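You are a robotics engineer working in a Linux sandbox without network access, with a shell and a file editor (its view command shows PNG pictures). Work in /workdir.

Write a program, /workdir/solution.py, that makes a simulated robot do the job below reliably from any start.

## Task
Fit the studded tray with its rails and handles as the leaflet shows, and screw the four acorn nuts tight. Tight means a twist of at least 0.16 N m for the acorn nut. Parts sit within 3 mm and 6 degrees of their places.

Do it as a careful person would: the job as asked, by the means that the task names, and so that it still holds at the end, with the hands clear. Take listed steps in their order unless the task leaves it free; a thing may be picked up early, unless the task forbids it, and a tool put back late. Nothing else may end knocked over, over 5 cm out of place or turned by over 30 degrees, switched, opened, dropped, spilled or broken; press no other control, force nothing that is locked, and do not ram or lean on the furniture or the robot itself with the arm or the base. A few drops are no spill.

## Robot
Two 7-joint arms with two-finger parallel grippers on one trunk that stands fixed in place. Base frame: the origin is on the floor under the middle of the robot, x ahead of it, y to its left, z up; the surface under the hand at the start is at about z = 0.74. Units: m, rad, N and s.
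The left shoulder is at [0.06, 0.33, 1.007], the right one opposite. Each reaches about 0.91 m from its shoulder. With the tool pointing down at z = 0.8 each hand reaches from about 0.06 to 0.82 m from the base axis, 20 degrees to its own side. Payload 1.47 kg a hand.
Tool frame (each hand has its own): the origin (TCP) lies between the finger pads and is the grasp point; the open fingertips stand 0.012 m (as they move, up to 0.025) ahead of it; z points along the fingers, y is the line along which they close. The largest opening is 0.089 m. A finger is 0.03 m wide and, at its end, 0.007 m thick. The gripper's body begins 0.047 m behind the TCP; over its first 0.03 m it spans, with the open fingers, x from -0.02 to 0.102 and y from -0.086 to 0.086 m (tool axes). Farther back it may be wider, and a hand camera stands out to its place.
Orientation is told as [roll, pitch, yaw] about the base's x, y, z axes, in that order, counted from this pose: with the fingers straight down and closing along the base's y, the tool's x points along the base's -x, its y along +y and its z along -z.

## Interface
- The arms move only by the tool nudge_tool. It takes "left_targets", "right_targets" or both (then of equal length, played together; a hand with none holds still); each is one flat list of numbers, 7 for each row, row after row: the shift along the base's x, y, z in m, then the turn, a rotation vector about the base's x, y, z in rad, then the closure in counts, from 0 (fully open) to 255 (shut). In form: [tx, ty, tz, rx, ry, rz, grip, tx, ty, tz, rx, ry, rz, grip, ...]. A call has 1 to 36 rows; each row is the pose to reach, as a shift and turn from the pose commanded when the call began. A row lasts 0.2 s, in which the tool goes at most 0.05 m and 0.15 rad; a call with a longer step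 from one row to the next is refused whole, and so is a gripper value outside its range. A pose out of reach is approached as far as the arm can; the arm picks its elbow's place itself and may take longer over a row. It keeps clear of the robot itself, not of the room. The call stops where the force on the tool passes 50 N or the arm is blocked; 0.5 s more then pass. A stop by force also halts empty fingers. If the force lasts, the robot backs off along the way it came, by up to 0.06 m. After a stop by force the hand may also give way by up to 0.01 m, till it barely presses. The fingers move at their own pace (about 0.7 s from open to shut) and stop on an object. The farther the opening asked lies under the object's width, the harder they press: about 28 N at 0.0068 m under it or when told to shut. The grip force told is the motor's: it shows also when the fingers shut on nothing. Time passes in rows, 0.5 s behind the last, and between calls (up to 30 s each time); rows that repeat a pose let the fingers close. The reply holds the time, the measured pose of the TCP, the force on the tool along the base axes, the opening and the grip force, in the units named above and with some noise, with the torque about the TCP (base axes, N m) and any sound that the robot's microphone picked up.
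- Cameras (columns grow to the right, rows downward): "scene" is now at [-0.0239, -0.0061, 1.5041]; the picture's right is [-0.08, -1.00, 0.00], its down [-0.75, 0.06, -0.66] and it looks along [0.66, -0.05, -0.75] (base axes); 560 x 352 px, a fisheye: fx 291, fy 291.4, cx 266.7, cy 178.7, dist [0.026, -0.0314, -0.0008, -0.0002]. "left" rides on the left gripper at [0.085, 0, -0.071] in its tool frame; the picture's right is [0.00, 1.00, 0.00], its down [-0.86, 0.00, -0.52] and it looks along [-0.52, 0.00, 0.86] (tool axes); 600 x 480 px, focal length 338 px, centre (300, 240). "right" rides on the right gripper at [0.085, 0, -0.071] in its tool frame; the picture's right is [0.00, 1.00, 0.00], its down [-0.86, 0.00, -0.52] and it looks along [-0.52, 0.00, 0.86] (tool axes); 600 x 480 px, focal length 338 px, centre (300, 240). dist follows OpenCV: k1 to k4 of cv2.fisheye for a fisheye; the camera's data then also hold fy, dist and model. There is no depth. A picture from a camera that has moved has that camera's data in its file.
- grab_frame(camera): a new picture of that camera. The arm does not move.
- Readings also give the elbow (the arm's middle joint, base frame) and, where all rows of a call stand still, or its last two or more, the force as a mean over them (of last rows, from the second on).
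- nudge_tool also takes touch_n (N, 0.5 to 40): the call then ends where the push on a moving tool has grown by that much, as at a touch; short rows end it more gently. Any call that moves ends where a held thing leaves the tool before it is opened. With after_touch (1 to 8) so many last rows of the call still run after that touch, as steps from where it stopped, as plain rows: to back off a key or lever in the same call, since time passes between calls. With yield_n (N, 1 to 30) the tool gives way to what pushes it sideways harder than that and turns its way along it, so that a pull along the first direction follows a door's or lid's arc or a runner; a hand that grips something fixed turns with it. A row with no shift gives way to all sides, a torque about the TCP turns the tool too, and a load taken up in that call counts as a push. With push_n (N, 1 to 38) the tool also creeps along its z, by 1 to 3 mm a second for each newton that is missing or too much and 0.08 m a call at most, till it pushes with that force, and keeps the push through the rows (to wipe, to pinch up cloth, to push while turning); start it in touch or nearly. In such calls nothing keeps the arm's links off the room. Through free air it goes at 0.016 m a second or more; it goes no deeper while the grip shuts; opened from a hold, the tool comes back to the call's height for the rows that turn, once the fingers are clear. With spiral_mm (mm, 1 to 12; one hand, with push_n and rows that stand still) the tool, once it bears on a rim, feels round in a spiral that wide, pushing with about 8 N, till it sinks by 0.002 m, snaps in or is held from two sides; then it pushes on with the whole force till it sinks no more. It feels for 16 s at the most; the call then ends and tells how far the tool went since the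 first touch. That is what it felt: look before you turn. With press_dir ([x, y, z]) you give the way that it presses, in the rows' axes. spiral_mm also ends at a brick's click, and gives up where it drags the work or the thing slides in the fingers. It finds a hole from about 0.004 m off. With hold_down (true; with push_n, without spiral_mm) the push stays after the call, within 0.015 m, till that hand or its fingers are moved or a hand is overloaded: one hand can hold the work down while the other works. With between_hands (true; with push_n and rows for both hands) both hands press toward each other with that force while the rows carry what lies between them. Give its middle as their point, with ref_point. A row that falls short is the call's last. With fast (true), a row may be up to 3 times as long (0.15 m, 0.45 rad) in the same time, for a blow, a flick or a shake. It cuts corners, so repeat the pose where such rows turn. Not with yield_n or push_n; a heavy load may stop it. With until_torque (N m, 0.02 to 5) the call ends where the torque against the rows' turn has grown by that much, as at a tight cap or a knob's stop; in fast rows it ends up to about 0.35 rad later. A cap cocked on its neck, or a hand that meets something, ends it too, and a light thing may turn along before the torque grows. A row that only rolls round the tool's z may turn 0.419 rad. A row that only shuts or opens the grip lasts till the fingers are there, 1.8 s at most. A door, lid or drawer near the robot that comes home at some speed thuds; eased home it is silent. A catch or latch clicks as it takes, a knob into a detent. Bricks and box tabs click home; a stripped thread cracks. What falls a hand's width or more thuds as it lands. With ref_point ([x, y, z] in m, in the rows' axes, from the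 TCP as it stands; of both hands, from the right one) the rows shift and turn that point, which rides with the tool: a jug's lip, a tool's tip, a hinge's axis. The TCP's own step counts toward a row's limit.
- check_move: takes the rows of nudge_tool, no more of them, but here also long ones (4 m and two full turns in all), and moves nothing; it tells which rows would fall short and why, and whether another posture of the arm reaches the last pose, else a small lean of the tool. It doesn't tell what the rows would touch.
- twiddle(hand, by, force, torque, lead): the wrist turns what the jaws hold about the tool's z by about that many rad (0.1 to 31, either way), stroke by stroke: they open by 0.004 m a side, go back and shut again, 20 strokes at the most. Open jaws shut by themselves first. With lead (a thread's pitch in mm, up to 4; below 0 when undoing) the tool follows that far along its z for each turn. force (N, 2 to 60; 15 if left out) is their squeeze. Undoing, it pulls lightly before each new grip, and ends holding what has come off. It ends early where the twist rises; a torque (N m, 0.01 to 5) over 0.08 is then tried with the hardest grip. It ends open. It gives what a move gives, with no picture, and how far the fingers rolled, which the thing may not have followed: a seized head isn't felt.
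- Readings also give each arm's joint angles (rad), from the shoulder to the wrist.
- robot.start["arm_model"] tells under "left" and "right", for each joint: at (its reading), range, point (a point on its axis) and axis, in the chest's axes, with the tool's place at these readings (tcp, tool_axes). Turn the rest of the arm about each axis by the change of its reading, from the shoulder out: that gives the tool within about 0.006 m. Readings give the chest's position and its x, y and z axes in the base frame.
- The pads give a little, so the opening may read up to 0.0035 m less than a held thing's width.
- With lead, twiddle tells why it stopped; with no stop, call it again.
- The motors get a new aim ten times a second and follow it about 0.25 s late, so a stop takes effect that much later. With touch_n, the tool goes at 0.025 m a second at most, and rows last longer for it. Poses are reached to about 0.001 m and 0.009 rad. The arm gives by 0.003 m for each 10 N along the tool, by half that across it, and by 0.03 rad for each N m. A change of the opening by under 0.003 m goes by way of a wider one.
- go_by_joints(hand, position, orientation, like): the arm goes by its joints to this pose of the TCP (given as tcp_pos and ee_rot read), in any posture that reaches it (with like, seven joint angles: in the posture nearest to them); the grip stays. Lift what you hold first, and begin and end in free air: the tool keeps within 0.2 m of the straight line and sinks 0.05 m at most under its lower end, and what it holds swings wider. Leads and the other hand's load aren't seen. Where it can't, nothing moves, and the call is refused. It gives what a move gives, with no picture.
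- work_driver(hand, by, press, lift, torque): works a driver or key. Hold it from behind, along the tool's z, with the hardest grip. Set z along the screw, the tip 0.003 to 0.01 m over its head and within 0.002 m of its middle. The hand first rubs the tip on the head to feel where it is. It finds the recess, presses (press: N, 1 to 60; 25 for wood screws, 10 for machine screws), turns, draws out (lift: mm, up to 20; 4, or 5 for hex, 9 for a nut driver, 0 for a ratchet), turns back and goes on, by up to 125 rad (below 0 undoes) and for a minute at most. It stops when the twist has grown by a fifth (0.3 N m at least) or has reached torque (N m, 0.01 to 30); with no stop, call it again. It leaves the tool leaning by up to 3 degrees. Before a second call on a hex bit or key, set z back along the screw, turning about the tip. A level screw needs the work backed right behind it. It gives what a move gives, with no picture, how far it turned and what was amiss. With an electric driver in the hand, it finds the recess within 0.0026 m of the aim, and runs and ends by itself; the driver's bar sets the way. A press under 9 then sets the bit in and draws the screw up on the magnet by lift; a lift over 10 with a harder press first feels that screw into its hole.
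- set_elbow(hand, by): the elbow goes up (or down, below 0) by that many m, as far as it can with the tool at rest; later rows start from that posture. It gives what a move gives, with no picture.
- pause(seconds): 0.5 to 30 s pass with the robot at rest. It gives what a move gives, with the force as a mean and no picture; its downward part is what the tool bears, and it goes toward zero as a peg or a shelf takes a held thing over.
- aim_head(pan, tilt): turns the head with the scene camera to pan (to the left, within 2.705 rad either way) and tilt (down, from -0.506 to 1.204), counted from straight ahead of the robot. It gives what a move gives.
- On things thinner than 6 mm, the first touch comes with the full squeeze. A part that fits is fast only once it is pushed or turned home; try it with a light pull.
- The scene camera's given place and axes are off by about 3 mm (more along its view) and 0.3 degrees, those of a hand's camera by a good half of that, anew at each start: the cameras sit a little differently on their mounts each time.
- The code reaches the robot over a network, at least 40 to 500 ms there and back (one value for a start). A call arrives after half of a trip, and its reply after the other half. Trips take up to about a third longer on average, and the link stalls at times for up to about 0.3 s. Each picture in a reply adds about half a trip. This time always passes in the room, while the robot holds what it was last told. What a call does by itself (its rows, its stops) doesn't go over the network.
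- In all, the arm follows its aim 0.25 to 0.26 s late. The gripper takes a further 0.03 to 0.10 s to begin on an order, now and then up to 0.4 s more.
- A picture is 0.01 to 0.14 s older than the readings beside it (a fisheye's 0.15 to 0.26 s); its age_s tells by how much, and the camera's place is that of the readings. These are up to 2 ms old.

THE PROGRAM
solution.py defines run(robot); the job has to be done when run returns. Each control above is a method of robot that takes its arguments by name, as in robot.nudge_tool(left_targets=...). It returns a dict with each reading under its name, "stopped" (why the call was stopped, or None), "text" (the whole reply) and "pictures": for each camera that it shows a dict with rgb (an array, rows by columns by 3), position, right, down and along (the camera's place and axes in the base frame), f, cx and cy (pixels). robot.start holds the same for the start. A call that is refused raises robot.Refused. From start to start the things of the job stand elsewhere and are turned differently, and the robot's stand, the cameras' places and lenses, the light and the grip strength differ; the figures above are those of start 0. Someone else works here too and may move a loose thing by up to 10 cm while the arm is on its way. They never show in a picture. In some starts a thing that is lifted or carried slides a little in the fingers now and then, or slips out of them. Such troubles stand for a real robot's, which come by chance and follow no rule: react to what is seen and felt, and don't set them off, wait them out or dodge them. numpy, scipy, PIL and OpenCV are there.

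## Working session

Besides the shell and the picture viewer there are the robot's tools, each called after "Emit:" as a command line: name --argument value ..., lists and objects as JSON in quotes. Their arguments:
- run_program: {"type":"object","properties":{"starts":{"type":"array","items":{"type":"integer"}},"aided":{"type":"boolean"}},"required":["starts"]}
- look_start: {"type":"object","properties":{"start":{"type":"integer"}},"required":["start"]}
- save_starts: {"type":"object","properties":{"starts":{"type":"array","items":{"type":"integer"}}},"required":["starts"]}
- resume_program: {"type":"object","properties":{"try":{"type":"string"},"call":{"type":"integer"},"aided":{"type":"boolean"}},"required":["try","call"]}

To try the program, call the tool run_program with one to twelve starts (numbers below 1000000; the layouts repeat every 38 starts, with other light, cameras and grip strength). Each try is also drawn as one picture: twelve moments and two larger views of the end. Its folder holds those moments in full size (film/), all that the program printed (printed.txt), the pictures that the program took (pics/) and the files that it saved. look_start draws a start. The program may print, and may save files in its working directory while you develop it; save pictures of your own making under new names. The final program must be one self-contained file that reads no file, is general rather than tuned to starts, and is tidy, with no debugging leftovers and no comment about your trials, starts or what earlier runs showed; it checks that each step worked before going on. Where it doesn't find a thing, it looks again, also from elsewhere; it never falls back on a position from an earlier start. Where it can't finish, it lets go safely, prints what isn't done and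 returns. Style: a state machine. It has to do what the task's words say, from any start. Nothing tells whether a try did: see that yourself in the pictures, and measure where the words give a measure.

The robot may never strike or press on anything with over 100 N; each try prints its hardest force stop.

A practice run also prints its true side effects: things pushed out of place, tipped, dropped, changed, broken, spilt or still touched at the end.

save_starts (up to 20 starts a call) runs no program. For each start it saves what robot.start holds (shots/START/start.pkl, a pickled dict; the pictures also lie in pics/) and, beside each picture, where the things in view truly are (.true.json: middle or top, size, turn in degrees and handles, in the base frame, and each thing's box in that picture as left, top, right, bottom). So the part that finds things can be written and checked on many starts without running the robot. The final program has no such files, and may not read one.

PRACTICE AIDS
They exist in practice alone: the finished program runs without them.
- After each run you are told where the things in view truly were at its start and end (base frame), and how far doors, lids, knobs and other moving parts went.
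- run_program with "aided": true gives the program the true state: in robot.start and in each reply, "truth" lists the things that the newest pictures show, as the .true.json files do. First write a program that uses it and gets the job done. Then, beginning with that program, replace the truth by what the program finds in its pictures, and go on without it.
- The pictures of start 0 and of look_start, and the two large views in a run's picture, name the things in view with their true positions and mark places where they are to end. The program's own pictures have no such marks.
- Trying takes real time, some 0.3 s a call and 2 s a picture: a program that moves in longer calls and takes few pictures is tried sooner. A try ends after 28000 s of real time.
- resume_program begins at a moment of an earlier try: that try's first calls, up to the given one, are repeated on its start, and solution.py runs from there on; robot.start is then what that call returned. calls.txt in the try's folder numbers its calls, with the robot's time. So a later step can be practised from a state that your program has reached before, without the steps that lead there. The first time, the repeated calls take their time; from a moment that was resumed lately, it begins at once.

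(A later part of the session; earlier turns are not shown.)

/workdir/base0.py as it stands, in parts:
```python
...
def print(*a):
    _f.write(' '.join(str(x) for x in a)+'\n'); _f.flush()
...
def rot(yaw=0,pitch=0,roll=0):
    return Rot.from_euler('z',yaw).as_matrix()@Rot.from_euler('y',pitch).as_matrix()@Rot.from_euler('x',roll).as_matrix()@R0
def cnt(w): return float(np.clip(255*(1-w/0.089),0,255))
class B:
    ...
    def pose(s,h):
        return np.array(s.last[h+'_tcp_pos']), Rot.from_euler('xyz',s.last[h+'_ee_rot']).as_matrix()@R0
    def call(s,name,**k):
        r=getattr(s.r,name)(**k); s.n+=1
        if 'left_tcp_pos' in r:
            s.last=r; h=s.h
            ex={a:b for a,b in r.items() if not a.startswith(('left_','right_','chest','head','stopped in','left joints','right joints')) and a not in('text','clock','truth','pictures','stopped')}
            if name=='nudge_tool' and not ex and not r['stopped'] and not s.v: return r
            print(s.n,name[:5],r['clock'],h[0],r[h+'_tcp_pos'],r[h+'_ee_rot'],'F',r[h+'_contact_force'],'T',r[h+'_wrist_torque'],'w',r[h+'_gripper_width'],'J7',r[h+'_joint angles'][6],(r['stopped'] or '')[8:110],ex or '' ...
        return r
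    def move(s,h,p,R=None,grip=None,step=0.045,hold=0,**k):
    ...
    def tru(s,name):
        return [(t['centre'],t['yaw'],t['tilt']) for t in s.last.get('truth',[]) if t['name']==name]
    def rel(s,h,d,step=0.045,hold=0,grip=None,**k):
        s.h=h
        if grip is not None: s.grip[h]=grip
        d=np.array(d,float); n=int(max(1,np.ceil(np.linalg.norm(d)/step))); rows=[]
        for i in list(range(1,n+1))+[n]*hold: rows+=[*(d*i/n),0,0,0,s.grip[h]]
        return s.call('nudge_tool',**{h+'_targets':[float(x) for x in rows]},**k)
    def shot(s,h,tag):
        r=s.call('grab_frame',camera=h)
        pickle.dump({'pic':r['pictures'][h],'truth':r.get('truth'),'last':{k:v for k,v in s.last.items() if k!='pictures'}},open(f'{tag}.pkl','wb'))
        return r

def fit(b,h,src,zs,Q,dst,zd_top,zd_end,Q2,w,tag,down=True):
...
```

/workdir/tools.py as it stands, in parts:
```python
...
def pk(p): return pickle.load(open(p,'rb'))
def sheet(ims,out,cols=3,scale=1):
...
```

Emit:
resume_program --try "007_start0" --call 193 --aided true

```text
start 0: the program ran to its end; ended at 286 s after 16 calls; force stops 0; side effects: none; picture: runs/008_start0/film.png
truly, at the start (base frame, m): studded tray middle [0.585, -0.02, 0.784], turned -90.0 degrees; brass baluster middle [0.415, 0.029, 0.754], turned 59.0 degrees; brass baluster middle [0.74, 0.19, 0.766], turned 104.0 degrees; brass baluster middle [0.759, 0.154, 0.766], turned -145.0 degrees; brass baluster middle [0.42, 0.28, 0.754], turned 98.0 degrees; side rail middle [0.733, -0.02, 0.764], turned -90.0 degrees; arched handle middle [0.493, 0.29, 0.772], turned 68.0 degrees; side rail middle [0.777, -0.02, 0.764], turned -90.0 degrees; arched handle middle [0.585, -0.21, 0.777], turned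 0.0 degrees; acorn nut middle [0.448, -0.138, 0.767], turned 87.0 degrees; acorn nut middle [0.752, -0.213, 0.767], turned -120.0 degrees; acorn nut middle [0.484, -0.291, 0.767], turned -94.0 degrees; acorn nut middle [0.598, -0.277, 0.767], turned -61.0 degrees; green work board middle [0.615, -0.02, 0.75], turned -90.0 degrees; tumbler middle [0.675, -0.382, 0.769], turned -90.0 degrees
truly, at the end (base frame, m): studded tray middle [0.584, -0.021, 0.784], turned -91.0 degrees; brass baluster middle [0.511, -0.14, 0.777], turned 58.0 degrees; brass baluster middle [0.659, 0.098, 0.777], turned 102.0 degrees; brass baluster middle [0.655, -0.141, 0.777], turned -169.0 degrees; brass baluster middle [0.515, 0.1, 0.777], turned 99.0 degrees; side rail middle [0.657, -0.023, 0.795], turned -91.0 degrees; arched handle middle [0.493, 0.29, 0.772], turned 68.0 degrees; side rail middle [0.512, -0.019, 0.795], turned -91.0 degrees; arched handle middle [0.583, -0.142, 0.824], turned -1.0 degrees; acorn nut middle [0.448, -0.138, 0.767], turned 87.0 degrees; acorn nut middle [0.752, -0.213, 0.767], turned -120.0 degrees; acorn nut middle [0.566, -0.202, 0.765], turned -165.0 degrees; acorn nut middle [0.598, -0.277, 0.767], turned -61.0 degrees; green work board middle [0.615, -0.02, 0.75], turned -90.0 degrees; tumbler middle [0.675, -0.382, 0.769], turned -90.0 degrees; tumbler middle [0.756, -0.382, 0.769], turned -90.0 degrees
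truly, parts that move: brown carton left bottom flap turns from 90 (shut) to 0 (open) degrees: 0 at the start, 0 to 0 on the way, 0 at the end
```

```bash
cd /workdir; cut -c1-600 runs/008*/log.txt
```

```text
1 nudge 254.7 r [0.5219, -0.1338, 0.8576] [-0.014, 0.0, -0.049] F [-0.2, -0.2, 0.2] T [0.0, -0.04, 0.02] w 0.0252 J7 -2.726  
2 nudge 255.7 r [0.5112, -0.1397, 0.8563] [-0.002, 0.0, 0.0] F [1.0, -1.0, -0.2] T [0.01, 0.02, 0.0] w 0.0252 J7 -2.784  
4 nudge 257.1 r [0.5121, -0.1394, 0.8531] [-0.002, 0.0, 0.0] F [-0.1, 0.2, 0.4] T [0.0, -0.01, 0.02] w 0.0252 J7 -2.786 in row 3 (right hand): the force on the tool changed by as much as was asked; the commanded pose now l 
5 nudge 258.7 r [0.5122, -0.1394, 0.853] [0.002, -0.004, 0.0] F [-0.1, 1.2, 2.8] T [0.04, -0.05, -0.01] w 0.0252 J7 -2.787  
7 twidd 278.4 r [0.5136, -0.1367, 0.8479] [-0.004, -0.006, 2.513] F [0.3, -0.4, 0.8] T [-0.01, 0.0, -0.02] w 0.0001 J7 0.901  shut on nothing {'fingers rolled': 4.555, 'strokes': 2}
[([0.448, -0.138, 0.767], 87.0, 0), ([0.752, -0.213, 0.767], -120.0, 0), ([0.566, -0.202, 0.765], -165.0, 90), ([0.598, -0.277, 0.767], -61.0, 0)] [([0.584, -0.021, 0.784], -91.0, 0)]
9 twidd 280.6 r [0.5136, -0.1367, 0.8479] [-0.004, -0.006, 2.513] F [-0.4, 0.8, 0.1] T [0.01, 0.0, -0.01] w 0.0001 J7 0.901  are shut, and hold nothing {'fingers rolled': 0.0, 'strokes': 0}
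[([0.448, -0.138, 0.767], 87.0, 0), ([0.752, -0.213, 0.767], -120.0, 0), ([0.566, -0.202, 0.765], -165.0, 90), ([0.598, -0.277, 0.767], -61.0, 0)] [([0.584, -0.021, 0.784], -91.0, 0)]
11 twidd 282.8 r [0.5136, -0.1367, 0.8479] [-0.004, -0.006, 2.513] F [0.9, -0.2, -0.2] T [0.01, 0.01, 0.0] w 0.0001 J7 0.901  are shut, and hold nothing {'fingers rolled': 0.0, 'strokes': 0}
[([0.448, -0.138, 0.767], 87.0, 0), ([0.752, -0.213, 0.767], -120.0, 0), ([0.566, -0.202, 0.765], -165.0, 90), ([0.598, -0.277, 0.767], -61.0, 0)] [([0.584, -0.021, 0.784], -91.0, 0)]
13 twidd 285.1 r [0.5136, -0.1367, 0.8479] [-0.004, -0.006, 2.513] F [-1.1, 0.3, -0.2] T [0.0, 0.02, 0.01] w 0.0001 J7 0.901  are shut, and hold nothing {'fingers rolled': 0.0, 'strokes': 0}
[([0.448, -0.138, 0.767], 87.0, 0), ([0.752, -0.213, 0.767], -120.0, 0), ([0.566, -0.202, 0.765], -165.0, 90), ([0.598, -0.277, 0.767], -61.0, 0)] [([0.584, -0.021, 0.784], -91.0, 0)]
15 nudge 286.2 r [0.5145, -0.1339, 0.9265] [-0.004, -0.006, 2.513] F [0.1, 0.6, -0.4] T [-0.01, 0.0, -0.03] w 0.0399 J7 0.97  
```

```bash
cd /workdir; python -c "
from tools import *
d='runs/008_start0/'; e='runs/007_start0/'
g=lambda d,n: pk(d+n+'.pkl')['pic']['rgb'][::-1,::-1]
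sheet([g(e,'r1_over'),g(e,'h1_over'),g(e,'n1_over'),g(d,'a'),g(d,'b'),g(d,'tw0')],'tmp/a.png',3)
print([ (t['name'],t['centre'],t['yaw']) for t in pk(d+'a.pkl')['truth'] if t['name'] in ('acorn nut','studded tray','brass baluster')])
"; ls runs/008_start0/film
```

```text
[('studded tray', [0.584, -0.021, 0.784], -91.0), ('brass baluster', [0.51, -0.14, 0.777], 58.0), ('brass baluster', [0.659, 0.097, 0.777], 101.0), ('brass baluster', [0.654, -0.141, 0.777], -169.0), ('brass baluster', [0.515, 0.101, 0.777], 98.0), ('acorn nut', [0.448, -0.138, 0.767], 87.0), ('acorn nut', [0.752, -0.213, 0.767], -120.0), ('acorn nut', [0.503, -0.14, 0.835], -92.0), ('acorn nut', [0.598, -0.277, 0.767], -61.0)]
00_136s.png
01_144s.png
02_154s.png
03_172s.png
04_181s.png
05_192s.png
06_202s.png
07_213s.png
08_232s.png
09_259s.png
10_278s.png
11_286s.png
```

View /workdir/tmp/a.png

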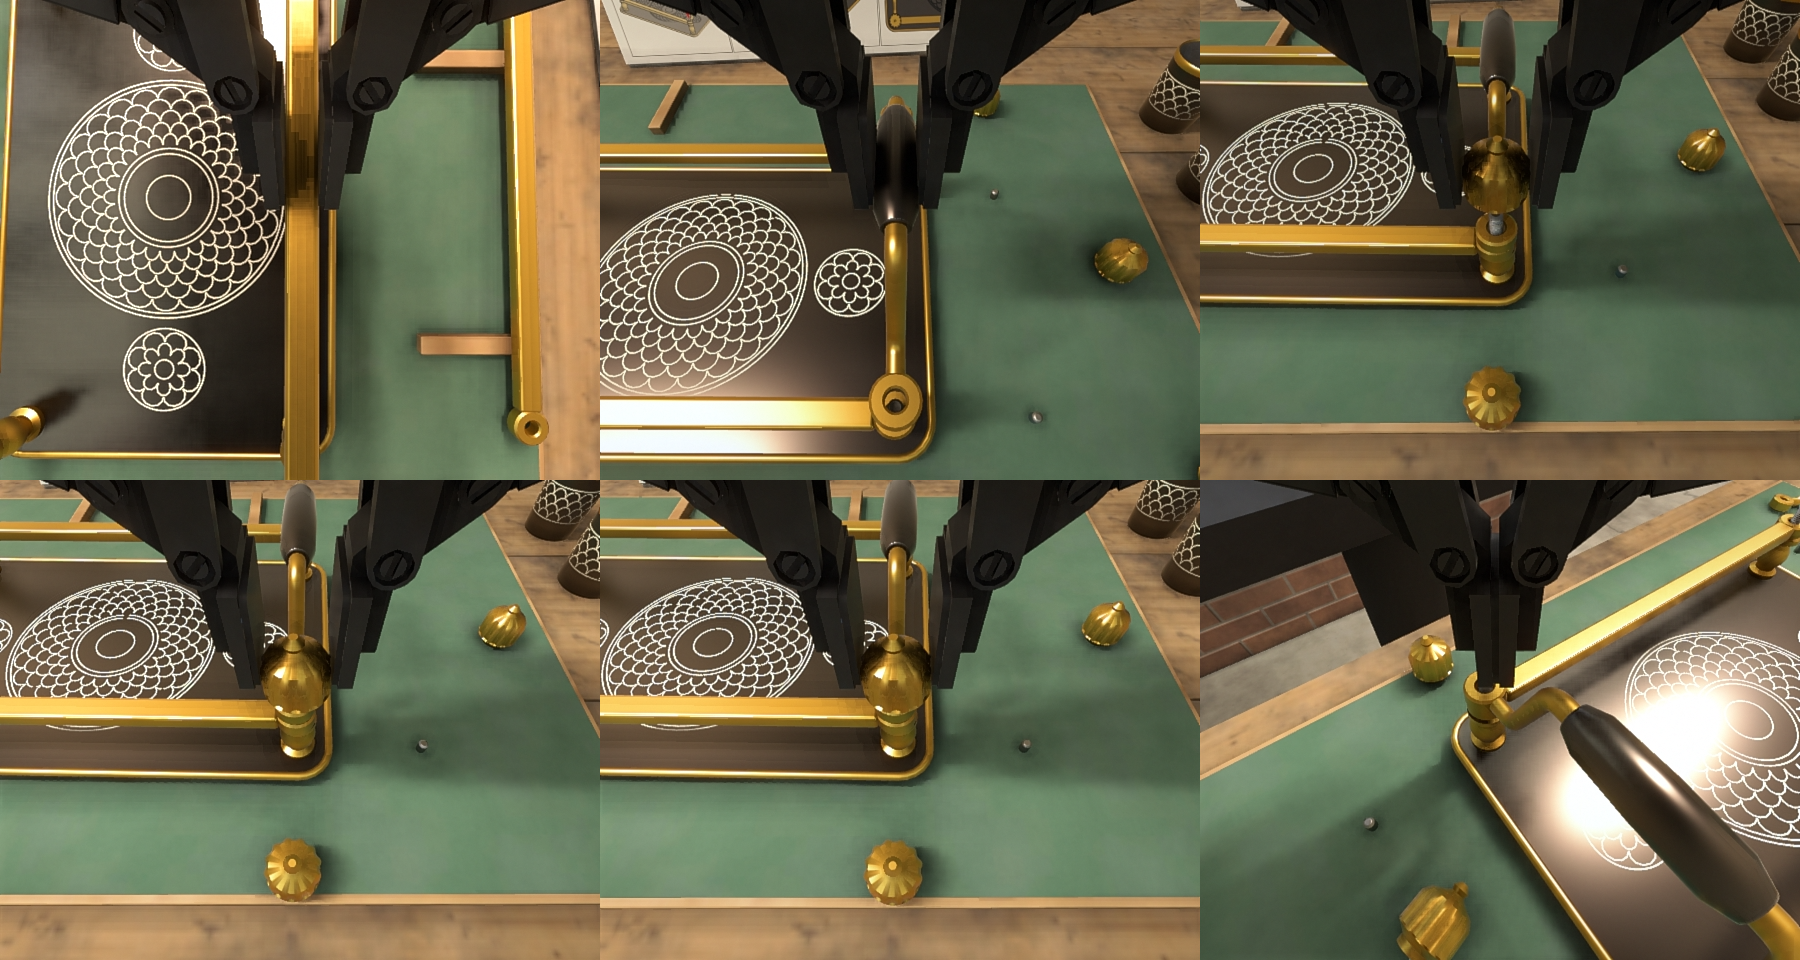

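```bash
cd /workdir; cat base0.py > solution.py; cat >> solution.py <<'EOF'
def run(robot):
    b=B(robot); L='left'; R='right'
    b.move(R,[0.5,-0.15,0.95],rot(0)); b.shot(R,'s')
    bal=np.array([c for c,_,_ in b.tru('brass baluster')]); print(bal, b.tru('arched handle'))
    st=bal[np.argmin(np.linalg.norm(bal[:,:2]-[0.51,-0.14],axis=1))]
    fit(b,R,[0.484,-0.291],0.752+0.012+0.025,rot(0),st,0.816+0.037,0.803+0.037,rot(0),0.025,'n1',down=False)
    b.v=1
    b.rel(R,[0,0,0],hold=4,push_n=5); b.shot(R,'b')
    for k in range(4):
        r=b.call('twiddle',hand=R,by=25,lead=1.0,torque=0.22); b.shot(R,'tw%d'%k)
        print(b.tru('acorn nut'),b.tru('studded tray'))
    b.rel(R,[0,0,0.08],grip=cnt(0.04)); b.shot(R,'c')
EOF
sed -n '168,176p' runs/007*/calls.txt
```

```text
168 215.6 s nudge_tool
169 234.0 s nudge_tool
170 235.6 s nudge_tool
171 236.6 s nudge_tool
172 236.7 s grab_frame
173 237.7 s nudge_tool
174 239.1 s nudge_tool
175 240.5 s nudge_tool
176 241.3 s nudge_tool
```

Emit:
resume_program --try "007_start0" --call 172 --aided true

```text
start 0: the program ran to its end; ended at 343 s after 30 calls; force stops 0; side effects: none; picture: runs/009_start0/film.png
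truly, at the start (base frame, m): studded tray middle [0.585, -0.02, 0.784], turned -90.0 degrees; brass baluster middle [0.415, 0.029, 0.754], turned 59.0 degrees; brass baluster middle [0.74, 0.19, 0.766], turned 104.0 degrees; brass baluster middle [0.759, 0.154, 0.766], turned -145.0 degrees; brass baluster middle [0.42, 0.28, 0.754], turned 98.0 degrees; side rail middle [0.733, -0.02, 0.764], turned -90.0 degrees; arched handle middle [0.493, 0.29, 0.772], turned 68.0 degrees; side rail middle [0.777, -0.02, 0.764], turned -90.0 degrees; arched handle middle [0.585, -0.21, 0.777], turned 0.0 degrees; acorn nut middle [0.448, -0.138, 0.767], turned 87.0 degrees; acorn nut middle [0.752, -0.213, 0.767], turned -120.0 degrees; acorn nut middle [0.484, -0.291, 0.767], turned -94.0 degrees; acorn nut middle [0.598, -0.277, 0.767], turned -61.0 degrees; green work board middle [0.615, -0.02, 0.75], turned -90.0 degrees; tumbler middle [0.675, -0.382, 0.769], turned -90.0 degrees
truly, at the end (base frame, m): studded tray middle [0.584, -0.021, 0.784], turned -91.0 degrees; brass baluster middle [0.51, -0.14, 0.777], turned 59.0 degrees; brass baluster middle [0.659, 0.097, 0.777], turned 101.0 degrees; brass baluster middle [0.654, -0.142, 0.777], turned -169.0 degrees; brass baluster middle [0.516, 0.101, 0.777], turned 98.0 degrees; side rail middle [0.656, -0.023, 0.795], turned -91.0 degrees; arched handle middle [0.493, 0.29, 0.772], turned 68.0 degrees; side rail middle [0.512, -0.019, 0.795], turned -91.0 degrees; arched handle middle [0.582, -0.14, 0.824], turned -1.0 degrees; acorn nut middle [0.448, -0.138, 0.767], turned 87.0 degrees; acorn nut middle [0.752, -0.213, 0.767], turned -120.0 degrees; acorn nut middle [0.653, -0.142, 0.825], turned -52.0 degrees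; acorn nut middle [0.598, -0.277, 0.767], turned -61.0 degrees; green work board middle [0.615, -0.02, 0.75], turned -90.0 degrees; tumbler middle [0.675, -0.382, 0.769], turned -90.0 degrees; tumbler middle [0.756, -0.382, 0.769], turned -90.0 degrees
truly, parts that move: brown carton left bottom flap turns from 90 (shut) to 0 (open) degrees: 0 at the start, 0 to 0 on the way, 0 at the end
```

```bash
cd /workdir; cut -c1-600 runs/009*/log.txt
```

```text
[[ 0.659  0.097  0.777]
 [ 0.654 -0.141  0.777]
 [ 0.515  0.101  0.777]] [([0.493, 0.29, 0.772], 68.0, 5), ([0.582, -0.141, 0.824], -2.0, 0)]
== n1
off [0.0001 0.0003 0.0004] 0.0249
over [ 0.6538 -0.1406  0.8563]
18 nudge 253.5 r [0.6537, -0.1416, 0.8509] [-0.002, 0.0, -0.004] F [0.3, 0.7, 0.4] T [0.01, 0.04, -0.01] w 0.0249 J7 -2.81 in row 3 (right hand): the force on the tool changed by as much as was asked; the commanded pose now l 
19 nudge 255.1 r [0.6537, -0.1416, 0.8509] [-0.002, 0.0, -0.004] F [-2.0, 0.2, 5.4] T [0.04, 0.04, 0.02] w 0.0249 J7 -2.81  
21 twidd 321.0 r [0.6531, -0.1421, 0.8642] [0.0, 0.002, -2.287] F [-0.3, 0.1, 0.0] T [0.01, 0.0, 0.0] w 0.0 J7 -0.518  shut on nothing {'fingers rolled': 17.977, 'strokes': 6}
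[([0.448, -0.138, 0.767], 87.0, 0), ([0.752, -0.213, 0.767], -120.0, 0), ([0.653, -0.143, 0.825], -52.0, 0), ([0.598, -0.277, 0.767], -61.0, 0)] [([0.584, -0.021, 0.784], -91.0, 0)]
23 twidd 337.2 r [0.6537, -0.1418, 0.8644] [0.0, 0.002, -2.402] F [-0.5, -0.7, 0.2] T [0.01, 0.03, 0.01] w 0.0125 J7 -0.41  too hard, or the strokes slip, at about 0.01 N m {'fingers rolled': 0.017, 'strokes': 2}
[([0.448, -0.138, 0.767], 87.0, 0), ([0.752, -0.213, 0.767], -120.0, 0), ([0.653, -0.142, 0.825], -52.0, 0), ([0.598, -0.277, 0.767], -61.0, 0)] [([0.584, -0.021, 0.784], -91.0, 0)]
25 twidd 339.6 r [0.6537, -0.1418, 0.8644] [0.0, 0.002, -2.402] F [0.5, 0.2, 0.2] T [0.01, 0.01, 0.0] w 0.0 J7 -0.41  shut on nothing {'fingers rolled': 0.0, 'strokes': 0}
[([0.448, -0.138, 0.767], 87.0, 0), ([0.752, -0.213, 0.767], -120.0, 0), ([0.653, -0.142, 0.825], -52.0, 0), ([0.598, -0.277, 0.767], -61.0, 0)] [([0.584, -0.021, 0.784], -91.0, 0)]
27 twidd 341.8 r [0.6537, -0.1418, 0.8644] [0.0, 0.002, -2.402] F [-0.6, 1.1, -0.3] T [0.01, -0.01, -0.02] w 0.0 J7 -0.41  are shut, and hold nothing {'fingers rolled': 0.0, 'strokes': 0}
[([0.448, -0.138, 0.767], 87.0, 0), ([0.752, -0.213, 0.767], -120.0, 0), ([0.653, -0.142, 0.825], -52.0, 0), ([0.598, -0.277, 0.767], -61.0, 0)] [([0.584, -0.021, 0.784], -91.0, 0)]
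29 nudge 342.9 r [0.6523, -0.1424, 0.9433] [-0.002, 0.0, -2.402] F [0.3, 0.1, -0.3] T [-0.01, -0.03, 0.01] w 0.0404 J7 -0.412  
```

```bash
cd /workdir; ls runs/009_start0/film; python -c "
from tools import *
import glob
f=sorted(glob.glob('runs/009_start0/film/*'))
ims=[np.array(Image.open(x).convert('RGB')) for x in f]; print(ims[0].shape)
d='runs/009_start0/'
g=lambda d,n: pk(d+n+'.pkl')['pic']['rgb'][::-1,::-1]
sheet([ims[7],g(d,'b'),g(d,'tw0')],'tmp/a.png',3)
"
```

```text
00_136s.png
01_144s.png
02_154s.png
03_172s.png
04_181s.png
05_192s.png
06_202s.png
07_213s.png
08_232s.png
09_321s.png
10_340s.png
11_343s.png
(400, 640, 3)
```

View /workdir/tmp/a.png

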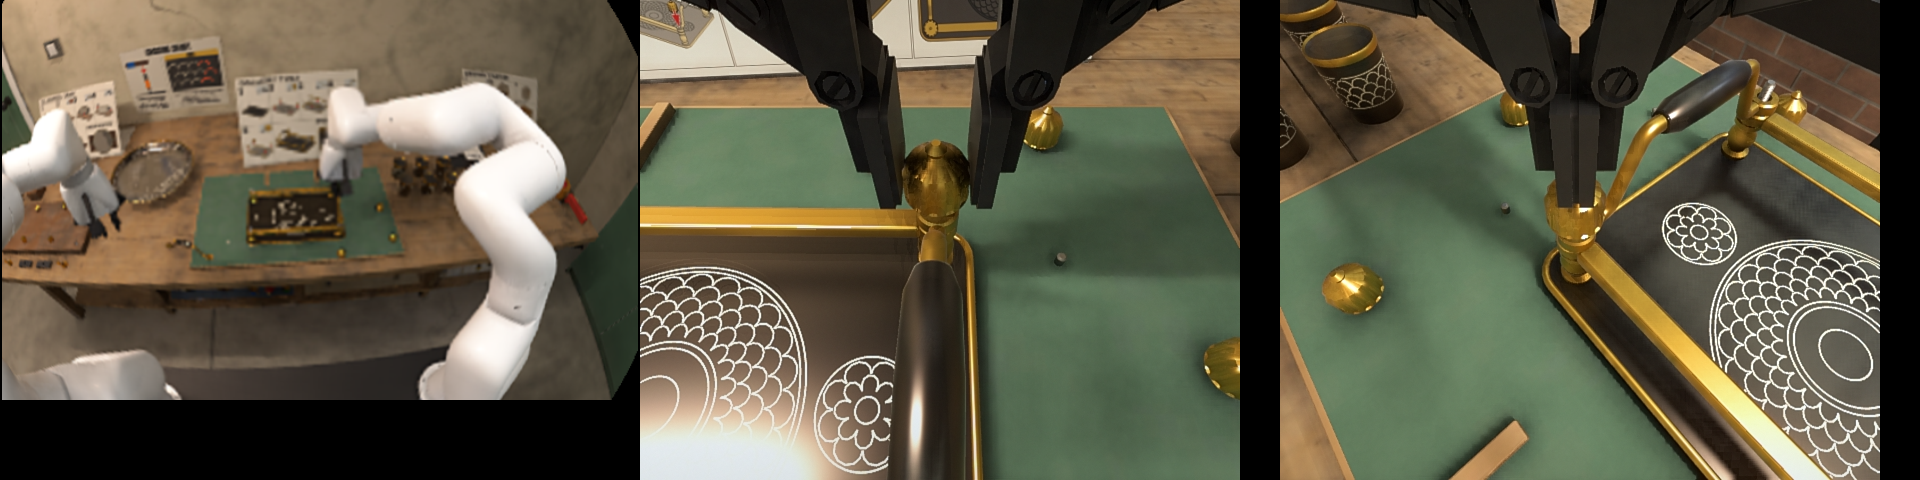

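```bash
cd /workdir; cat base0.py > solution.py; cat >> solution.py <<'EOF'
def run(robot):
    b=B(robot); L='left'; R='right'
    b.move(R,[0.5,-0.15,0.95],rot(0)); b.shot(R,'s')
    st=np.array([0.654,-0.1415]); A=0.6
    fit(b,R,[0.484,-0.291],0.752+0.012+0.025,rot(-np.pi/2),st,0.816+0.037,0.803+0.037,rot(-np.pi+A),0.025,'n1',down=False)
    b.rel(R,[0,0,0],hold=2,push_n=4)
    def turn(a,dz,g,n=4,pre=None,**k):
        rows=[]
        if pre is not None: rows+=[0,0,0,0,0,0,pre]
        for i in range(1,n+1): rows+=[0,0,dz*i/n,0,0,a*i/n,g]
        return b.call('nudge_tool',right_targets=[float(x) for x in rows],**k)
    def st_(): 
        t=[t for t in b.last['truth'] if t['name']=='acorn nut' and t['centre'][2]>0.8]
        print('   nut',[(x['centre'],x['yaw'],x['foot_top_z']) for x in t],b.tru('studded tray'))
    tight=0
    for k in range(34):
        b.v=1
        r=turn(-2*A,-0.0002,cnt(0.015),until_torque=0.2)
        if k%3==0 or r['stopped']: b.shot(R,'k%d'%k); b.v=0; b.call('pause',seconds=0.5); st_()
        if r['stopped']:
            tight+=1
            if tight>=3: break
        b.v=0
        p,Q=b.pose(R); b.grip[R]=cnt(0.031); b.rel(R,[0,0,0])
        zt=0.8515-min(0.007,k*0.0003)
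        b.move(R,[st[0],st[1],zt],rot(-np.pi+A)); b.grip[R]=cnt(0.015); b.rel(R,[0,0,0])
    b.grip[R]=cnt(0.031); b.rel(R,[0,0,0]); b.v=1
    for z in (0.8445,0.848):
        b.move(R,[st[0],st[1],z],rot(-np.pi)); 
        r=turn(1.5,0,cnt(0.031),n=15,until_torque=0.05)
    b.move(R,[st[0],st[1],0.85],rot(-np.pi)); 
    b.rel(R,[0,0,0.08],grip=cnt(0.04)); b.shot(R,'c')
EOF
```

```text
(no output)
```

Emit:
resume_program --try "007_start0" --call 172 --aided true

```text
start 0: the program ran to its end; ended at 491 s after 190 calls; force stops 0; side effects: none; picture: runs/010_start0/film.png
truly, at the start (base frame, m): studded tray middle [0.585, -0.02, 0.784], turned -90.0 degrees; brass baluster middle [0.415, 0.029, 0.754], turned 59.0 degrees; brass baluster middle [0.74, 0.19, 0.766], turned 104.0 degrees; brass baluster middle [0.759, 0.154, 0.766], turned -145.0 degrees; brass baluster middle [0.42, 0.28, 0.754], turned 98.0 degrees; side rail middle [0.733, -0.02, 0.764], turned -90.0 degrees; arched handle middle [0.493, 0.29, 0.772], turned 68.0 degrees; side rail middle [0.777, -0.02, 0.764], turned -90.0 degrees; arched handle middle [0.585, -0.21, 0.777], turned 0.0 degrees; acorn nut middle [0.448, -0.138, 0.767], turned 87.0 degrees; acorn nut middle [0.752, -0.213, 0.767], turned -120.0 degrees; acorn nut middle [0.484, -0.291, 0.767], turned -94.0 degrees; acorn nut middle [0.598, -0.277, 0.767], turned -61.0 degrees; green work board middle [0.615, -0.02, 0.75], turned -90.0 degrees; tumbler middle [0.675, -0.382, 0.769], turned -90.0 degrees
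truly, at the end (base frame, m): studded tray middle [0.584, -0.02, 0.784], turned -91.0 degrees; brass baluster middle [0.654, -0.141, 0.777], turned -169.0 degrees; brass baluster middle [0.515, 0.101, 0.777], turned 98.0 degrees; side rail middle [0.656, -0.022, 0.795], turned -91.0 degrees; arched handle middle [0.493, 0.29, 0.772], turned 68.0 degrees; side rail middle [0.511, -0.019, 0.795], turned -91.0 degrees; arched handle middle [0.582, -0.139, 0.824], turned -1.0 degrees; acorn nut middle [0.448, -0.138, 0.767], turned 87.0 degrees; acorn nut middle [0.752, -0.213, 0.767], turned -120.0 degrees; acorn nut middle [0.653, -0.141, 0.822], turned -177.0 degrees; acorn nut middle [0.598, -0.277, 0.767], turned -61.0 degrees; green work board middle [0.615, -0.02, 0.75], turned -90.0 degrees; tumbler middle [0.675, -0.382, 0.769], turned -90.0 degrees; tumbler middle [0.756, -0.382, 0.769], turned -90.0 degrees; gallery tray leaflet middle [0.946, -0.063, 0.873], turned -86.0 degrees; tumbler middle [0.675, -0.463, 0.769], turned -90.0 degrees
```

```bash
cd /workdir; grep -v pause runs/010*/log.txt | cut -c1-230 | sed 's/ w 0.02[0-9]* J7//'
```

```text
== n1
off [ 0.0001 -0.0001  0.0008] 0.025
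over [ 0.6536 -0.1414  0.8558]
21 nudge 256.1 r [0.6537, -0.1421, 0.8511] [0.0, 0.004, -2.54] F [-0.3, 0.2, 0.9] T [0.0, -0.02, 0.02] -0.44 in row 4 (right hand): the force on the tool changed by as much as was asked; the commanded pose now l 
23 nudge 258.6 r [0.6536, -0.142, 0.851] [-0.003, 0.004, 2.55] F [0.7, 0.3, 4.3] T [-0.08, 0.03, 0.05] 0.675  
   nut [([0.654, -0.142, 0.828], 142.0, [0.813, 0.843])] [([0.584, -0.021, 0.784], -91.0, 0)]
29 nudge 266.2 r [0.6538, -0.1419, 0.8484] [0.0, 0.003, 2.532] F [2.4, 1.2, 2.3] T [-0.03, 0.03, -0.02] 0.7  
33 nudge 272.1 r [0.6549, -0.1427, 0.852] [-0.002, 0.007, 2.543] F [-1.3, -3.4, 0.5] T [0.02, -0.07, 0.0] 0.696  
37 nudge 278.4 r [0.6545, -0.1425, 0.8503] [0.004, 0.002, 2.547] F [1.9, -3.2, 0.7] T [-0.18, 0.03, 0.06] 0.696  
   nut [([0.654, -0.142, 0.827], -66.0, [0.812, 0.842])] [([0.584, -0.021, 0.784], -91.0, 0)]
43 nudge 285.4 r [0.6545, -0.1426, 0.8515] [0.0, -0.009, 2.536] F [-4.1, -1.3, 1.2] T [0.05, 0.01, 0.01] 0.709  
47 nudge 291.6 r [0.6546, -0.1427, 0.8507] [0.002, 0.005, 2.551] F [1.0, -3.7, 2.3] T [0.01, 0.01, 0.04] 0.703  
51 nudge 297.8 r [0.6547, -0.1426, 0.8498] [0.0, 0.005, 2.543] F [1.2, -4.2, 2.0] T [-0.12, -0.04, 0.02] 0.717  
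   nut [([0.654, -0.142, 0.827], 90.0, [0.812, 0.842])] [([0.584, -0.021, 0.784], -91.0, 0)]
57 nudge 305.6 r [0.6542, -0.1425, 0.8491] [0.0, 0.003, 2.538] F [2.6, -4.9, 0.0] T [-0.04, -0.07, 0.06] 0.723  
61 nudge 311.9 r [0.6543, -0.1416, 0.8491] [0.0, 0.0, 2.547] F [1.9, -6.2, 0.4] T [-0.19, -0.01, 0.02] 0.717  
65 nudge 318.1 r [0.6538, -0.1413, 0.8496] [0.0, 0.002, 2.534] F [2.2, -4.1, 2.3] T [-0.06, 0.02, 0.04] 0.737  
   nut [([0.652, -0.14, 0.826], -61.0, [0.811, 0.841])] [([0.583, -0.019, 0.784], -91.0, 0)]
71 nudge 325.6 r [0.6537, -0.1411, 0.848] [-0.001, 0.002, 2.541] F [1.9, -4.6, 2.1] T [-0.22, 0.0, 0.04] 0.728  
75 nudge 331.8 r [0.6541, -0.1414, 0.8475] [0.002, -0.002, 2.546] F [3.3, -3.2, 0.7] T [-0.01, -0.08, 0.09] 0.723  
79 nudge 337.9 r [0.654, -0.1413, 0.8492] [0.0, -0.002, 2.543] F [1.8, -4.3, 0.8] T [0.05, -0.07, 0.04] 0.726  
   nut [([0.652, -0.14, 0.826], 112.0, [0.811, 0.841])] [([0.583, -0.019, 0.784], -91.0, 0)]
85 nudge 345.4 r [0.654, -0.1414, 0.8469] [-0.004, 0.001, 2.541] F [0.2, -3.7, 0.3] T [-0.11, 0.03, 0.03] 0.728  
89 nudge 351.3 r [0.6529, -0.1404, 0.8476] [0.002, -0.007, 2.545] F [-4.4, 2.5, 1.2] T [0.2, 0.0, 0.02] 0.728  
93 nudge 357.7 r [0.6536, -0.1412, 0.8476] [-0.002, 0.0, 2.546] F [-5.4, 1.9, 2.5] T [0.06, 0.02, 0.03] 0.728  
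   nut [([0.652, -0.14, 0.825], -94.0, [0.81, 0.84])] [([0.583, -0.019, 0.784], -91.0, 0)]
99 nudge 365.1 r [0.6541, -0.1414, 0.8472] [0.0, 0.0, 2.541] F [-5.6, 0.6, 3.5] T [0.19, 0.02, 0.03] 0.735  
103 nudge 371.5 r [0.6539, -0.1403, 0.8462] [0.0, 0.007, 2.545] F [-4.4, 3.1, 0.7] T [0.15, 0.06, 0.02] 0.738  
107 nudge 377.7 r [0.653, -0.1409, 0.8448] [-0.002, 0.0, 2.543] F [-2.9, 3.4, -1.0] T [0.16, 0.05, 0.02] 0.738  
   nut [([0.653, -0.141, 0.825], 82.0, [0.81, 0.84])] [([0.584, -0.02, 0.784], -91.0, 0)]
113 nudge 385.5 r [0.6545, -0.1419, 0.8476] [0.003, 0.0, 2.541] F [-2.1, 3.8, 0.9] T [0.21, -0.01, 0.01] 0.74  
117 nudge 391.4 r [0.6544, -0.1423, 0.8453] [-0.007, -0.003, 2.534] F [-3.9, -0.8, 0.3] T [0.0, 0.02, -0.01] 0.74  
121 nudge 397.4 r [0.6532, -0.1412, 0.8453] [0.0, 0.004, 2.541] F [1.1, 4.1, 0.6] T [0.07, 0.03, 0.07] 0.744  
   nut [([0.653, -0.141, 0.824], -116.0, [0.809, 0.839])] [([0.584, -0.02, 0.784], -91.0, 0)]
127 nudge 404.4 r [0.6545, -0.1417, 0.8451] [0.005, -0.005, 2.539] F [-2.5, -2.3, -0.7] T [-0.02, 0.02, 0.08] 0.744  
131 nudge 410.2 r [0.6535, -0.1413, 0.8447] [0.002, -0.009, 2.536] F [-0.5, 1.2, 0.6] T [-0.03, 0.01, -0.03] 0.744  
135 nudge 416.3 r [0.6544, -0.1421, 0.8433] [0.0, 0.004, 2.539] F [-0.2, 1.0, 0.7] T [0.01, 0.04, -0.02] 0.74  
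   nut [([0.653, -0.141, 0.823], 38.0, [0.808, 0.838])] [([0.584, -0.02, 0.784], -91.0, 0)]
141 nudge 423.4 r [0.6539, -0.1418, 0.8442] [0.002, -0.004, 2.546] F [-2.0, 0.5, 0.1] T [-0.04, 0.04, -0.03] 0.733  
145 nudge 429.4 r [0.6534, -0.1413, 0.8444] [0.007, 0.002, 2.536] F [-1.4, -0.8, 0.9] T [0.0, 0.03, 0.01] 0.749  
149 nudge 435.3 r [0.6531, -0.1412, 0.8457] [-0.005, 0.002, 2.538] F [-0.5, 0.6, 1.9] T [-0.02, 0.03, 0.04] 0.74  
   nut [([0.653, -0.141, 0.823], -168.0, [0.808, 0.838])] [([0.584, -0.02, 0.784], -91.0, 0)]
155 nudge 442.3 r [0.654, -0.1417, 0.8449] [0.0, -0.004, 2.539] F [-4.4, -0.2, 0.7] T [0.09, -0.01, -0.01] 0.738  
159 nudge 448.5 r [0.6542, -0.1416, 0.8454] [0.002, 0.002, 2.545] F [-1.6, -1.9, 1.1] T [0.01, 0.01, -0.05] 0.738  
163 nudge 454.3 r [0.6537, -0.1415, 0.8438] [0.0, 0.0, 2.54] F [-2.5, -1.5, 0.9] T [0.05, 0.03, 0.02] 0.742  
   nut [([0.653, -0.141, 0.822], -16.0, [0.807, 0.837])] [([0.584, -0.02, 0.784], -91.0, 0)]
169 nudge 461.7 r [0.6534, -0.1412, 0.8447] [-0.005, 0.003, 2.536] F [1.1, 2.9, 0.6] T [0.06, 0.02, 0.02] 0.745  
173 nudge 467.5 r [0.6533, -0.1411, 0.8443] [-0.003, -0.004, 2.545] F [-0.8, 0.4, 0.1] T [0.03, 0.01, 0.04] 0.738  
177 nudge 472.9 r [0.6546, -0.141, 0.8451] [-0.004, 0.0, -2.864] F [0.8, 1.4, 1.5] T [0.03, 0.01, -0.2] -0.07 in row 3 (right hand): the torque grew by the amount asked; the commanded pose is now the measured one 
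   nut [([0.653, -0.141, 0.822], -177.0, [0.807, 0.837])] [([0.584, -0.02, 0.784], -91.0, 0)]
184 nudge 480.6 r [0.6538, -0.1416, 0.8433] [0.002, -0.003, 3.14] F [0.3, 0.4, 0.5] T [-0.02, -0.01, 0.02] w 0.031 J7 0.197  
185 nudge 483.2 r [0.6543, -0.139, 0.845] [0.005, 0.003, -2.283] F [0.6, -0.6, 0.0] T [-0.01, 0.0, 0.01] w 0.031 J7 -0.585 in row 10 (right hand): the torque grew by the amount asked; the commanded pose is now the measured on 
186 nudge 485.2 r [0.654, -0.1422, 0.8473] [0.002, 0.002, -3.141] F [-0.4, 0.2, -0.4] T [0.01, 0.0, 0.01] w 0.031 J7 0.208  
187 nudge 487.8 r [0.6535, -0.1395, 0.8485] [0.0, 0.003, -2.246] F [1.9, 0.6, -0.4] T [0.0, -0.01, 0.04] w 0.031 J7 -0.613 in row 11 (right hand): the torque grew by the amount asked; the commanded pose is now the measured on 
188 nudge 489.8 r [0.6534, -0.1406, 0.8488] [0.003, -0.002, 3.142] F [-0.3, -0.9, -0.3] T [0.01, -0.01, -0.03] w 0.031 J7 0.223  
189 nudge 490.8 r [0.6538, -0.1411, 0.9262] [0.005, -0.004, 3.14] F [0.4, 1.0, -0.7] T [-0.01, 0.01, -0.04] w 0.0394 J7 0.239  
```

```bash
cd /workdir
mkdir -p src; cat > src/core.py <<'EOF'
import itertools

import cv2
import numpy as np
from scipy.spatial.transform import Rotation

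UP = np.array([0.0, 0.0, 1.0])
TOOL_DOWN = np.diag([-1.0, 1.0, -1.0])


def unit(v):
    v = np.asarray(v, float)
    return v / np.maximum(np.linalg.norm(v, axis=-1, keepdims=True), 1e-12)


def heading(angle):
    return np.array([np.cos(angle), np.sin(angle), 0.0])


def azimuth(v):
    return np.arctan2(v[1], v[0])


def wrap(angle):
    return (angle + np.pi) % (2 * np.pi) - np.pi


def turn(rotvec):
    return cv2.Rodrigues(np.asarray(rotvec, float))[0]


def rotvec(matrix):
    return Rotation.from_matrix(matrix).as_rotvec()


def cross(a, b):
    return np.array([a[1] * b[2] - a[2] * b[1], a[2] * b[0] - a[0] * b[2], a[0] * b[1] - a[1] * b[0]])


def tool_axes(side, pitch=0.0):
    """Tool pointing down with its camera toward the azimuth side; a positive pitch raises the camera."""
    return turn(UP * (side + np.pi)) @ turn([0.0, pitch, 0.0]) @ TOOL_DOWN


class Trouble(Exception):
    pass


class Arm:
    OPEN = 0.089
    UPPER, FORE, FORE_DIP, WRIST_OUT, WRIST_BACK = 0.2977, 0.351, 0.222, 0.076, 0.247

    def __init__(self, rig, name):
        self.rig, self.name = rig, name
        self.side = 1 if name == 'left' else -1
        self.shoulder = np.array(rig.state['chest position']) + rig.robot.start['arm_model'][name]['point'][0]
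        self.gap = self.width

    def reading(self, key):
        return np.array(self.rig.state[f'{self.name}_{key}'], float)

    @property
    def p(self):
        return self.reading('tcp_pos')

    @property
    def R(self):
        return Rotation.from_euler('xyz', self.reading('ee_rot')).as_matrix() @ TOOL_DOWN

    @property
    def width(self):
        return float(self.reading('gripper_width'))

    def posture(self, p, z):
        """With the elbow up: shoulder-wrist distance, elbow, forearm direction and wrist offset direction."""
        out = unit((p - self.shoulder) * [1, 1, 0])
        for _ in range(4):
            span = p - self.WRIST_BACK * z - self.WRIST_OUT * out - self.shoulder
            stretch = np.linalg.norm(span)
            along = span / stretch
            above = unit(UP - along[2] * along)
            d = np.clip(stretch, 0.1, self.UPPER + self.FORE - 1e-4)
            a = (d * d + self.UPPER ** 2 - self.FORE ** 2) / (2 * d)
            h = np.sqrt(max(self.UPPER ** 2 - a * a, 0.0))
            dip = np.arctan2(h, d - a) + self.FORE_DIP
            fore = np.cos(dip) * along - np.sin(dip) * above
            out = unit(fore - (fore @ z) * z)
        return stretch, self.shoulder + a * along + h * above, fore, out

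    def twist(self, p, R):
        out = self.posture(p, R[:, 2])[3]
        return np.arctan2(cross(out, R[:, 0]) @ R[:, 2], out @ R[:, 0])

    def ease(self, p, R):
        """How far inside its limits the arm is at this pose: 1 is comfortable, below 0 out of reach."""
        z = R[:, 2]
        stretch, _, fore, out = self.posture(p, z)
        twist = np.arctan2(cross(out, R[:, 0]) @ z, out @ R[:, 0])
        bend = np.arccos(np.clip(fore @ z, -1, 1))
        roll = np.arccos(np.clip(out @ unit(UP - fore[2] * fore), -1, 1))
        return min((0.638 - stretch) / 0.05, (stretch - 0.15) / 0.05, (2.65 - abs(twist)) / 0.4,
                   (bend - 0.35) / 0.3, (2.3 - bend) / 0.3, (1.9 - roll) / 0.5, 1.0)

    def route(self, waypoints, step=0.045):
        """Row poses through the waypoints; the wrist goes the way round that keeps it off its stop."""
        p0, R0 = self.p, self.R
        joint = -self.side * self.reading('joint angles')[6]
        t0 = joint + wrap(self.twist(p0, R0) - joint)
        poses = []
        for p1, R1 in waypoints:
            t1 = self.twist(p1, R1)
            z0, z1 = R0[:, 2], R1[:, 2]
            lean = unit(cross(z0, z1)) * np.arccos(np.clip(z0 @ z1, -1, 1))
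            roll = rotvec((turn(lean) @ R0).T @ R1)[2]
            if np.linalg.norm(p1 - p0) > 0.02 or abs(roll) > 0.3:
                roll += 2 * np.pi * np.round((t1 - t0 - roll) / (2 * np.pi))
            count = int(np.ceil(max(np.linalg.norm(p1 - p0) / step, np.hypot(roll, np.linalg.norm(lean)) / 0.14, 1)))
            for s in np.arange(1, count + 1) / count:
                poses.append((p0 + s * (p1 - p0), turn(s * lean) @ R0 @ turn([0, 0, s * roll])))
            p0, R0, t0 = p1, R1, t1
        return poses

    def rows(self, poses, gaps=None):
        p0, R0 = self.p, self.R
        gaps = gaps or [self.gap] * len(poses)
        rows = [[*(p - p0), *rotvec(R @ R0.T), np.clip(255 * (1 - gap / self.OPEN), 0, 255)]
                for (p, R), gap in zip(poses, gaps)]
        return {f'{self.name}_targets': [float(v) for row in rows for v in row]}

    def play(self, poses, gaps=None, **options):
        reply = self.rig.call('nudge_tool', **self.rows(poses, gaps), **options)
        if gaps:
            self.gap = gaps[-1]
        return reply

    def go(self, *waypoints, step=0.045, settle=1):
        for _ in range(8):
            poses = self.route(waypoints, step)
            count = next((i for i, (_, R) in enumerate(poses) if np.linalg.norm(rotvec(R @ self.R.T)) > 2.9), len(poses))
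            count = min(count, 36 - settle)
            last = count == len(poses)
            waypoints = [w for w in waypoints if any(np.allclose(w[0], p) and np.allclose(w[1], R, atol=1e-4) for p, R in poses[count:])]
            reply = self.play(poses[:count] + [poses[count - 1]] * (settle if last else 0))
            if reply['stopped'] or any('out of reach' in key for key in reply):
                return False
            if last:
                return True
        return False


class Rig:
    def __init__(self, robot):
        self.robot, self.state = robot, robot.start
        self.arms = [Arm(self, 'left'), Arm(self, 'right')]

    def call(self, control, **arguments):
        reply = getattr(self.robot, control)(**arguments)
        if 'left_tcp_pos' in reply:
            self.state = reply
        return reply
EOF
cat > src/collect.py <<'EOF'
import pickle, time
def run(robot):
    rig=Rig(robot); log=open('log.txt','w'); data=[]; t0=time.time()
    def P(*a): log.write(' '.join(str(x) for x in a)+'\n'); log.flush()
    T={}
    def note(r):
        for t in r.get('truth',[]):
            L=T.setdefault(t['name'],[])
            if not any(np.linalg.norm(np.array(t['centre'])-o['centre'])<0.004 for o in L): L.append(t)
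    note(robot.start)
    def park(a): a.gap=0.089; a.go((a.p*[1,1,0]+[0,0,max(a.p[2],0.98)],a.R),(np.array([0.32,a.side*0.5,1.03]),tool_axes(-a.side*2.0)))
    def shot(a,tag,p,R):
        ok=a.go((p,R),settle=2)
        r=rig.call('grab_frame',camera=a.name); note(r)
        data.append(dict(tag=tag,hand=a.name,pic=r['pictures'][a.name],truth=r['truth'],read={k:v for k,v in rig.state.items() if k not in('pictures','truth','text')}))
        st,el,_,_=a.posture(p,R[:,2])
        P(tag,a.name,ok,'err %.4f'%np.linalg.norm(a.p-p),'ease %.2f st %.3f tw %.2f'%(a.ease(p,R),st,a.twist(p,R)),a.reading('joint angles'),'elbow',np.round(a.reading('elbow')-el,3),rig.state['clock'],[k+str(v) for k,v in rig.state.items() if 'reach' in k])
    def view(a,tag,target,side,dist,pitch=0.0,off=0.1):
        best=None
        for k,(ds,dp) in enumerate(sorted(itertools.product([0,0.4,-0.4,0.8,-0.8,1.2,-1.2],[0,0.25,0.5,0.75]),key=lambda x:abs(x[0])+3*x[1])):
            R=tool_axes(side+ds,pitch); toward=unit((target-a.shoulder)*[1,1,0])
            R=turn(cross(toward,UP)*dp)@R
            ang=0.546-off
            cam=target-dist*(R@np.array([-np.sin(ang),0,np.cos(ang)])); p=cam-R@np.array([0.085,0,-0.071])
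            if a.ease(p,R)>0.2 and (p+0.025*R[:,2])[2]>0.84: return shot(a,tag,p,R)
        P(tag,'no view')
    tray=T['studded tray'][0]; rails=np.mean([t['centre'] for t in T['side rail']],axis=0); bc=np.array([rails[0]-0.14,rails[1],0.752])
    park(rig.arms[1]); 
    rig.call('aim_head',pan=0.0,tilt=0.95)
    for a in rig.arms:
        s=a.side
        if s>0: park(a); r=rig.call('grab_frame',camera='scene'); note(r); data.append(dict(tag='scene',hand='scene',pic=r['pictures']['scene'],truth=r['truth']))
        view(a,'survey',bc+[-0.08,s*0.22,0],-s*1.57,0.36,0.3,0.2)
        view(a,'survey',bc+[0.08,s*0.22,0],s*1.57,0.36,0.3,0.2)
        view(a,'survey',bc+[0.0,s*0.2,0],0,0.38,0.35,0.2)
        c=np.array(tray['centre'])*[1,1,0]+[0,0,0.76]
        for side,d,pi in [(s*1.7,0.24,0),(s*0.3,0.2,0.3),(-s*1.2,0.24,0),(-s*2.6,0.24,-0.25),(-s*1.6,0.2,0.4)]:
            view(a,'tray',c,side,d,pi,0.15)
        things=[t for n in ('brass baluster','acorn nut','arched handle') for t in T.get(n,[]) if (t['centre'][1]-bc[1])*s>0]
        things.sort(key=lambda t:t['centre'][0])
        for k,t in enumerate(things):
            c=np.array(t['centre']); az=azimuth(c-a.shoulder)
            for sd in ([0.8,-0.8] if k%2 else [-0.8,0.8]):
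                view(a,t['name']+str(t['centre']),c,az+sd,0.2,0,0.1)
        park(a)
    for d in data:
        d['pic']=dict(d['pic']); d['pic']['rgb']=cv2.imencode('.png',d['pic']['rgb'])[1]
    pickle.dump(data,open('data.pkl','wb')); P('real',time.time()-t0)
EOF
cat src/core.py src/collect.py > solution.py
```

```text
(no output)
```

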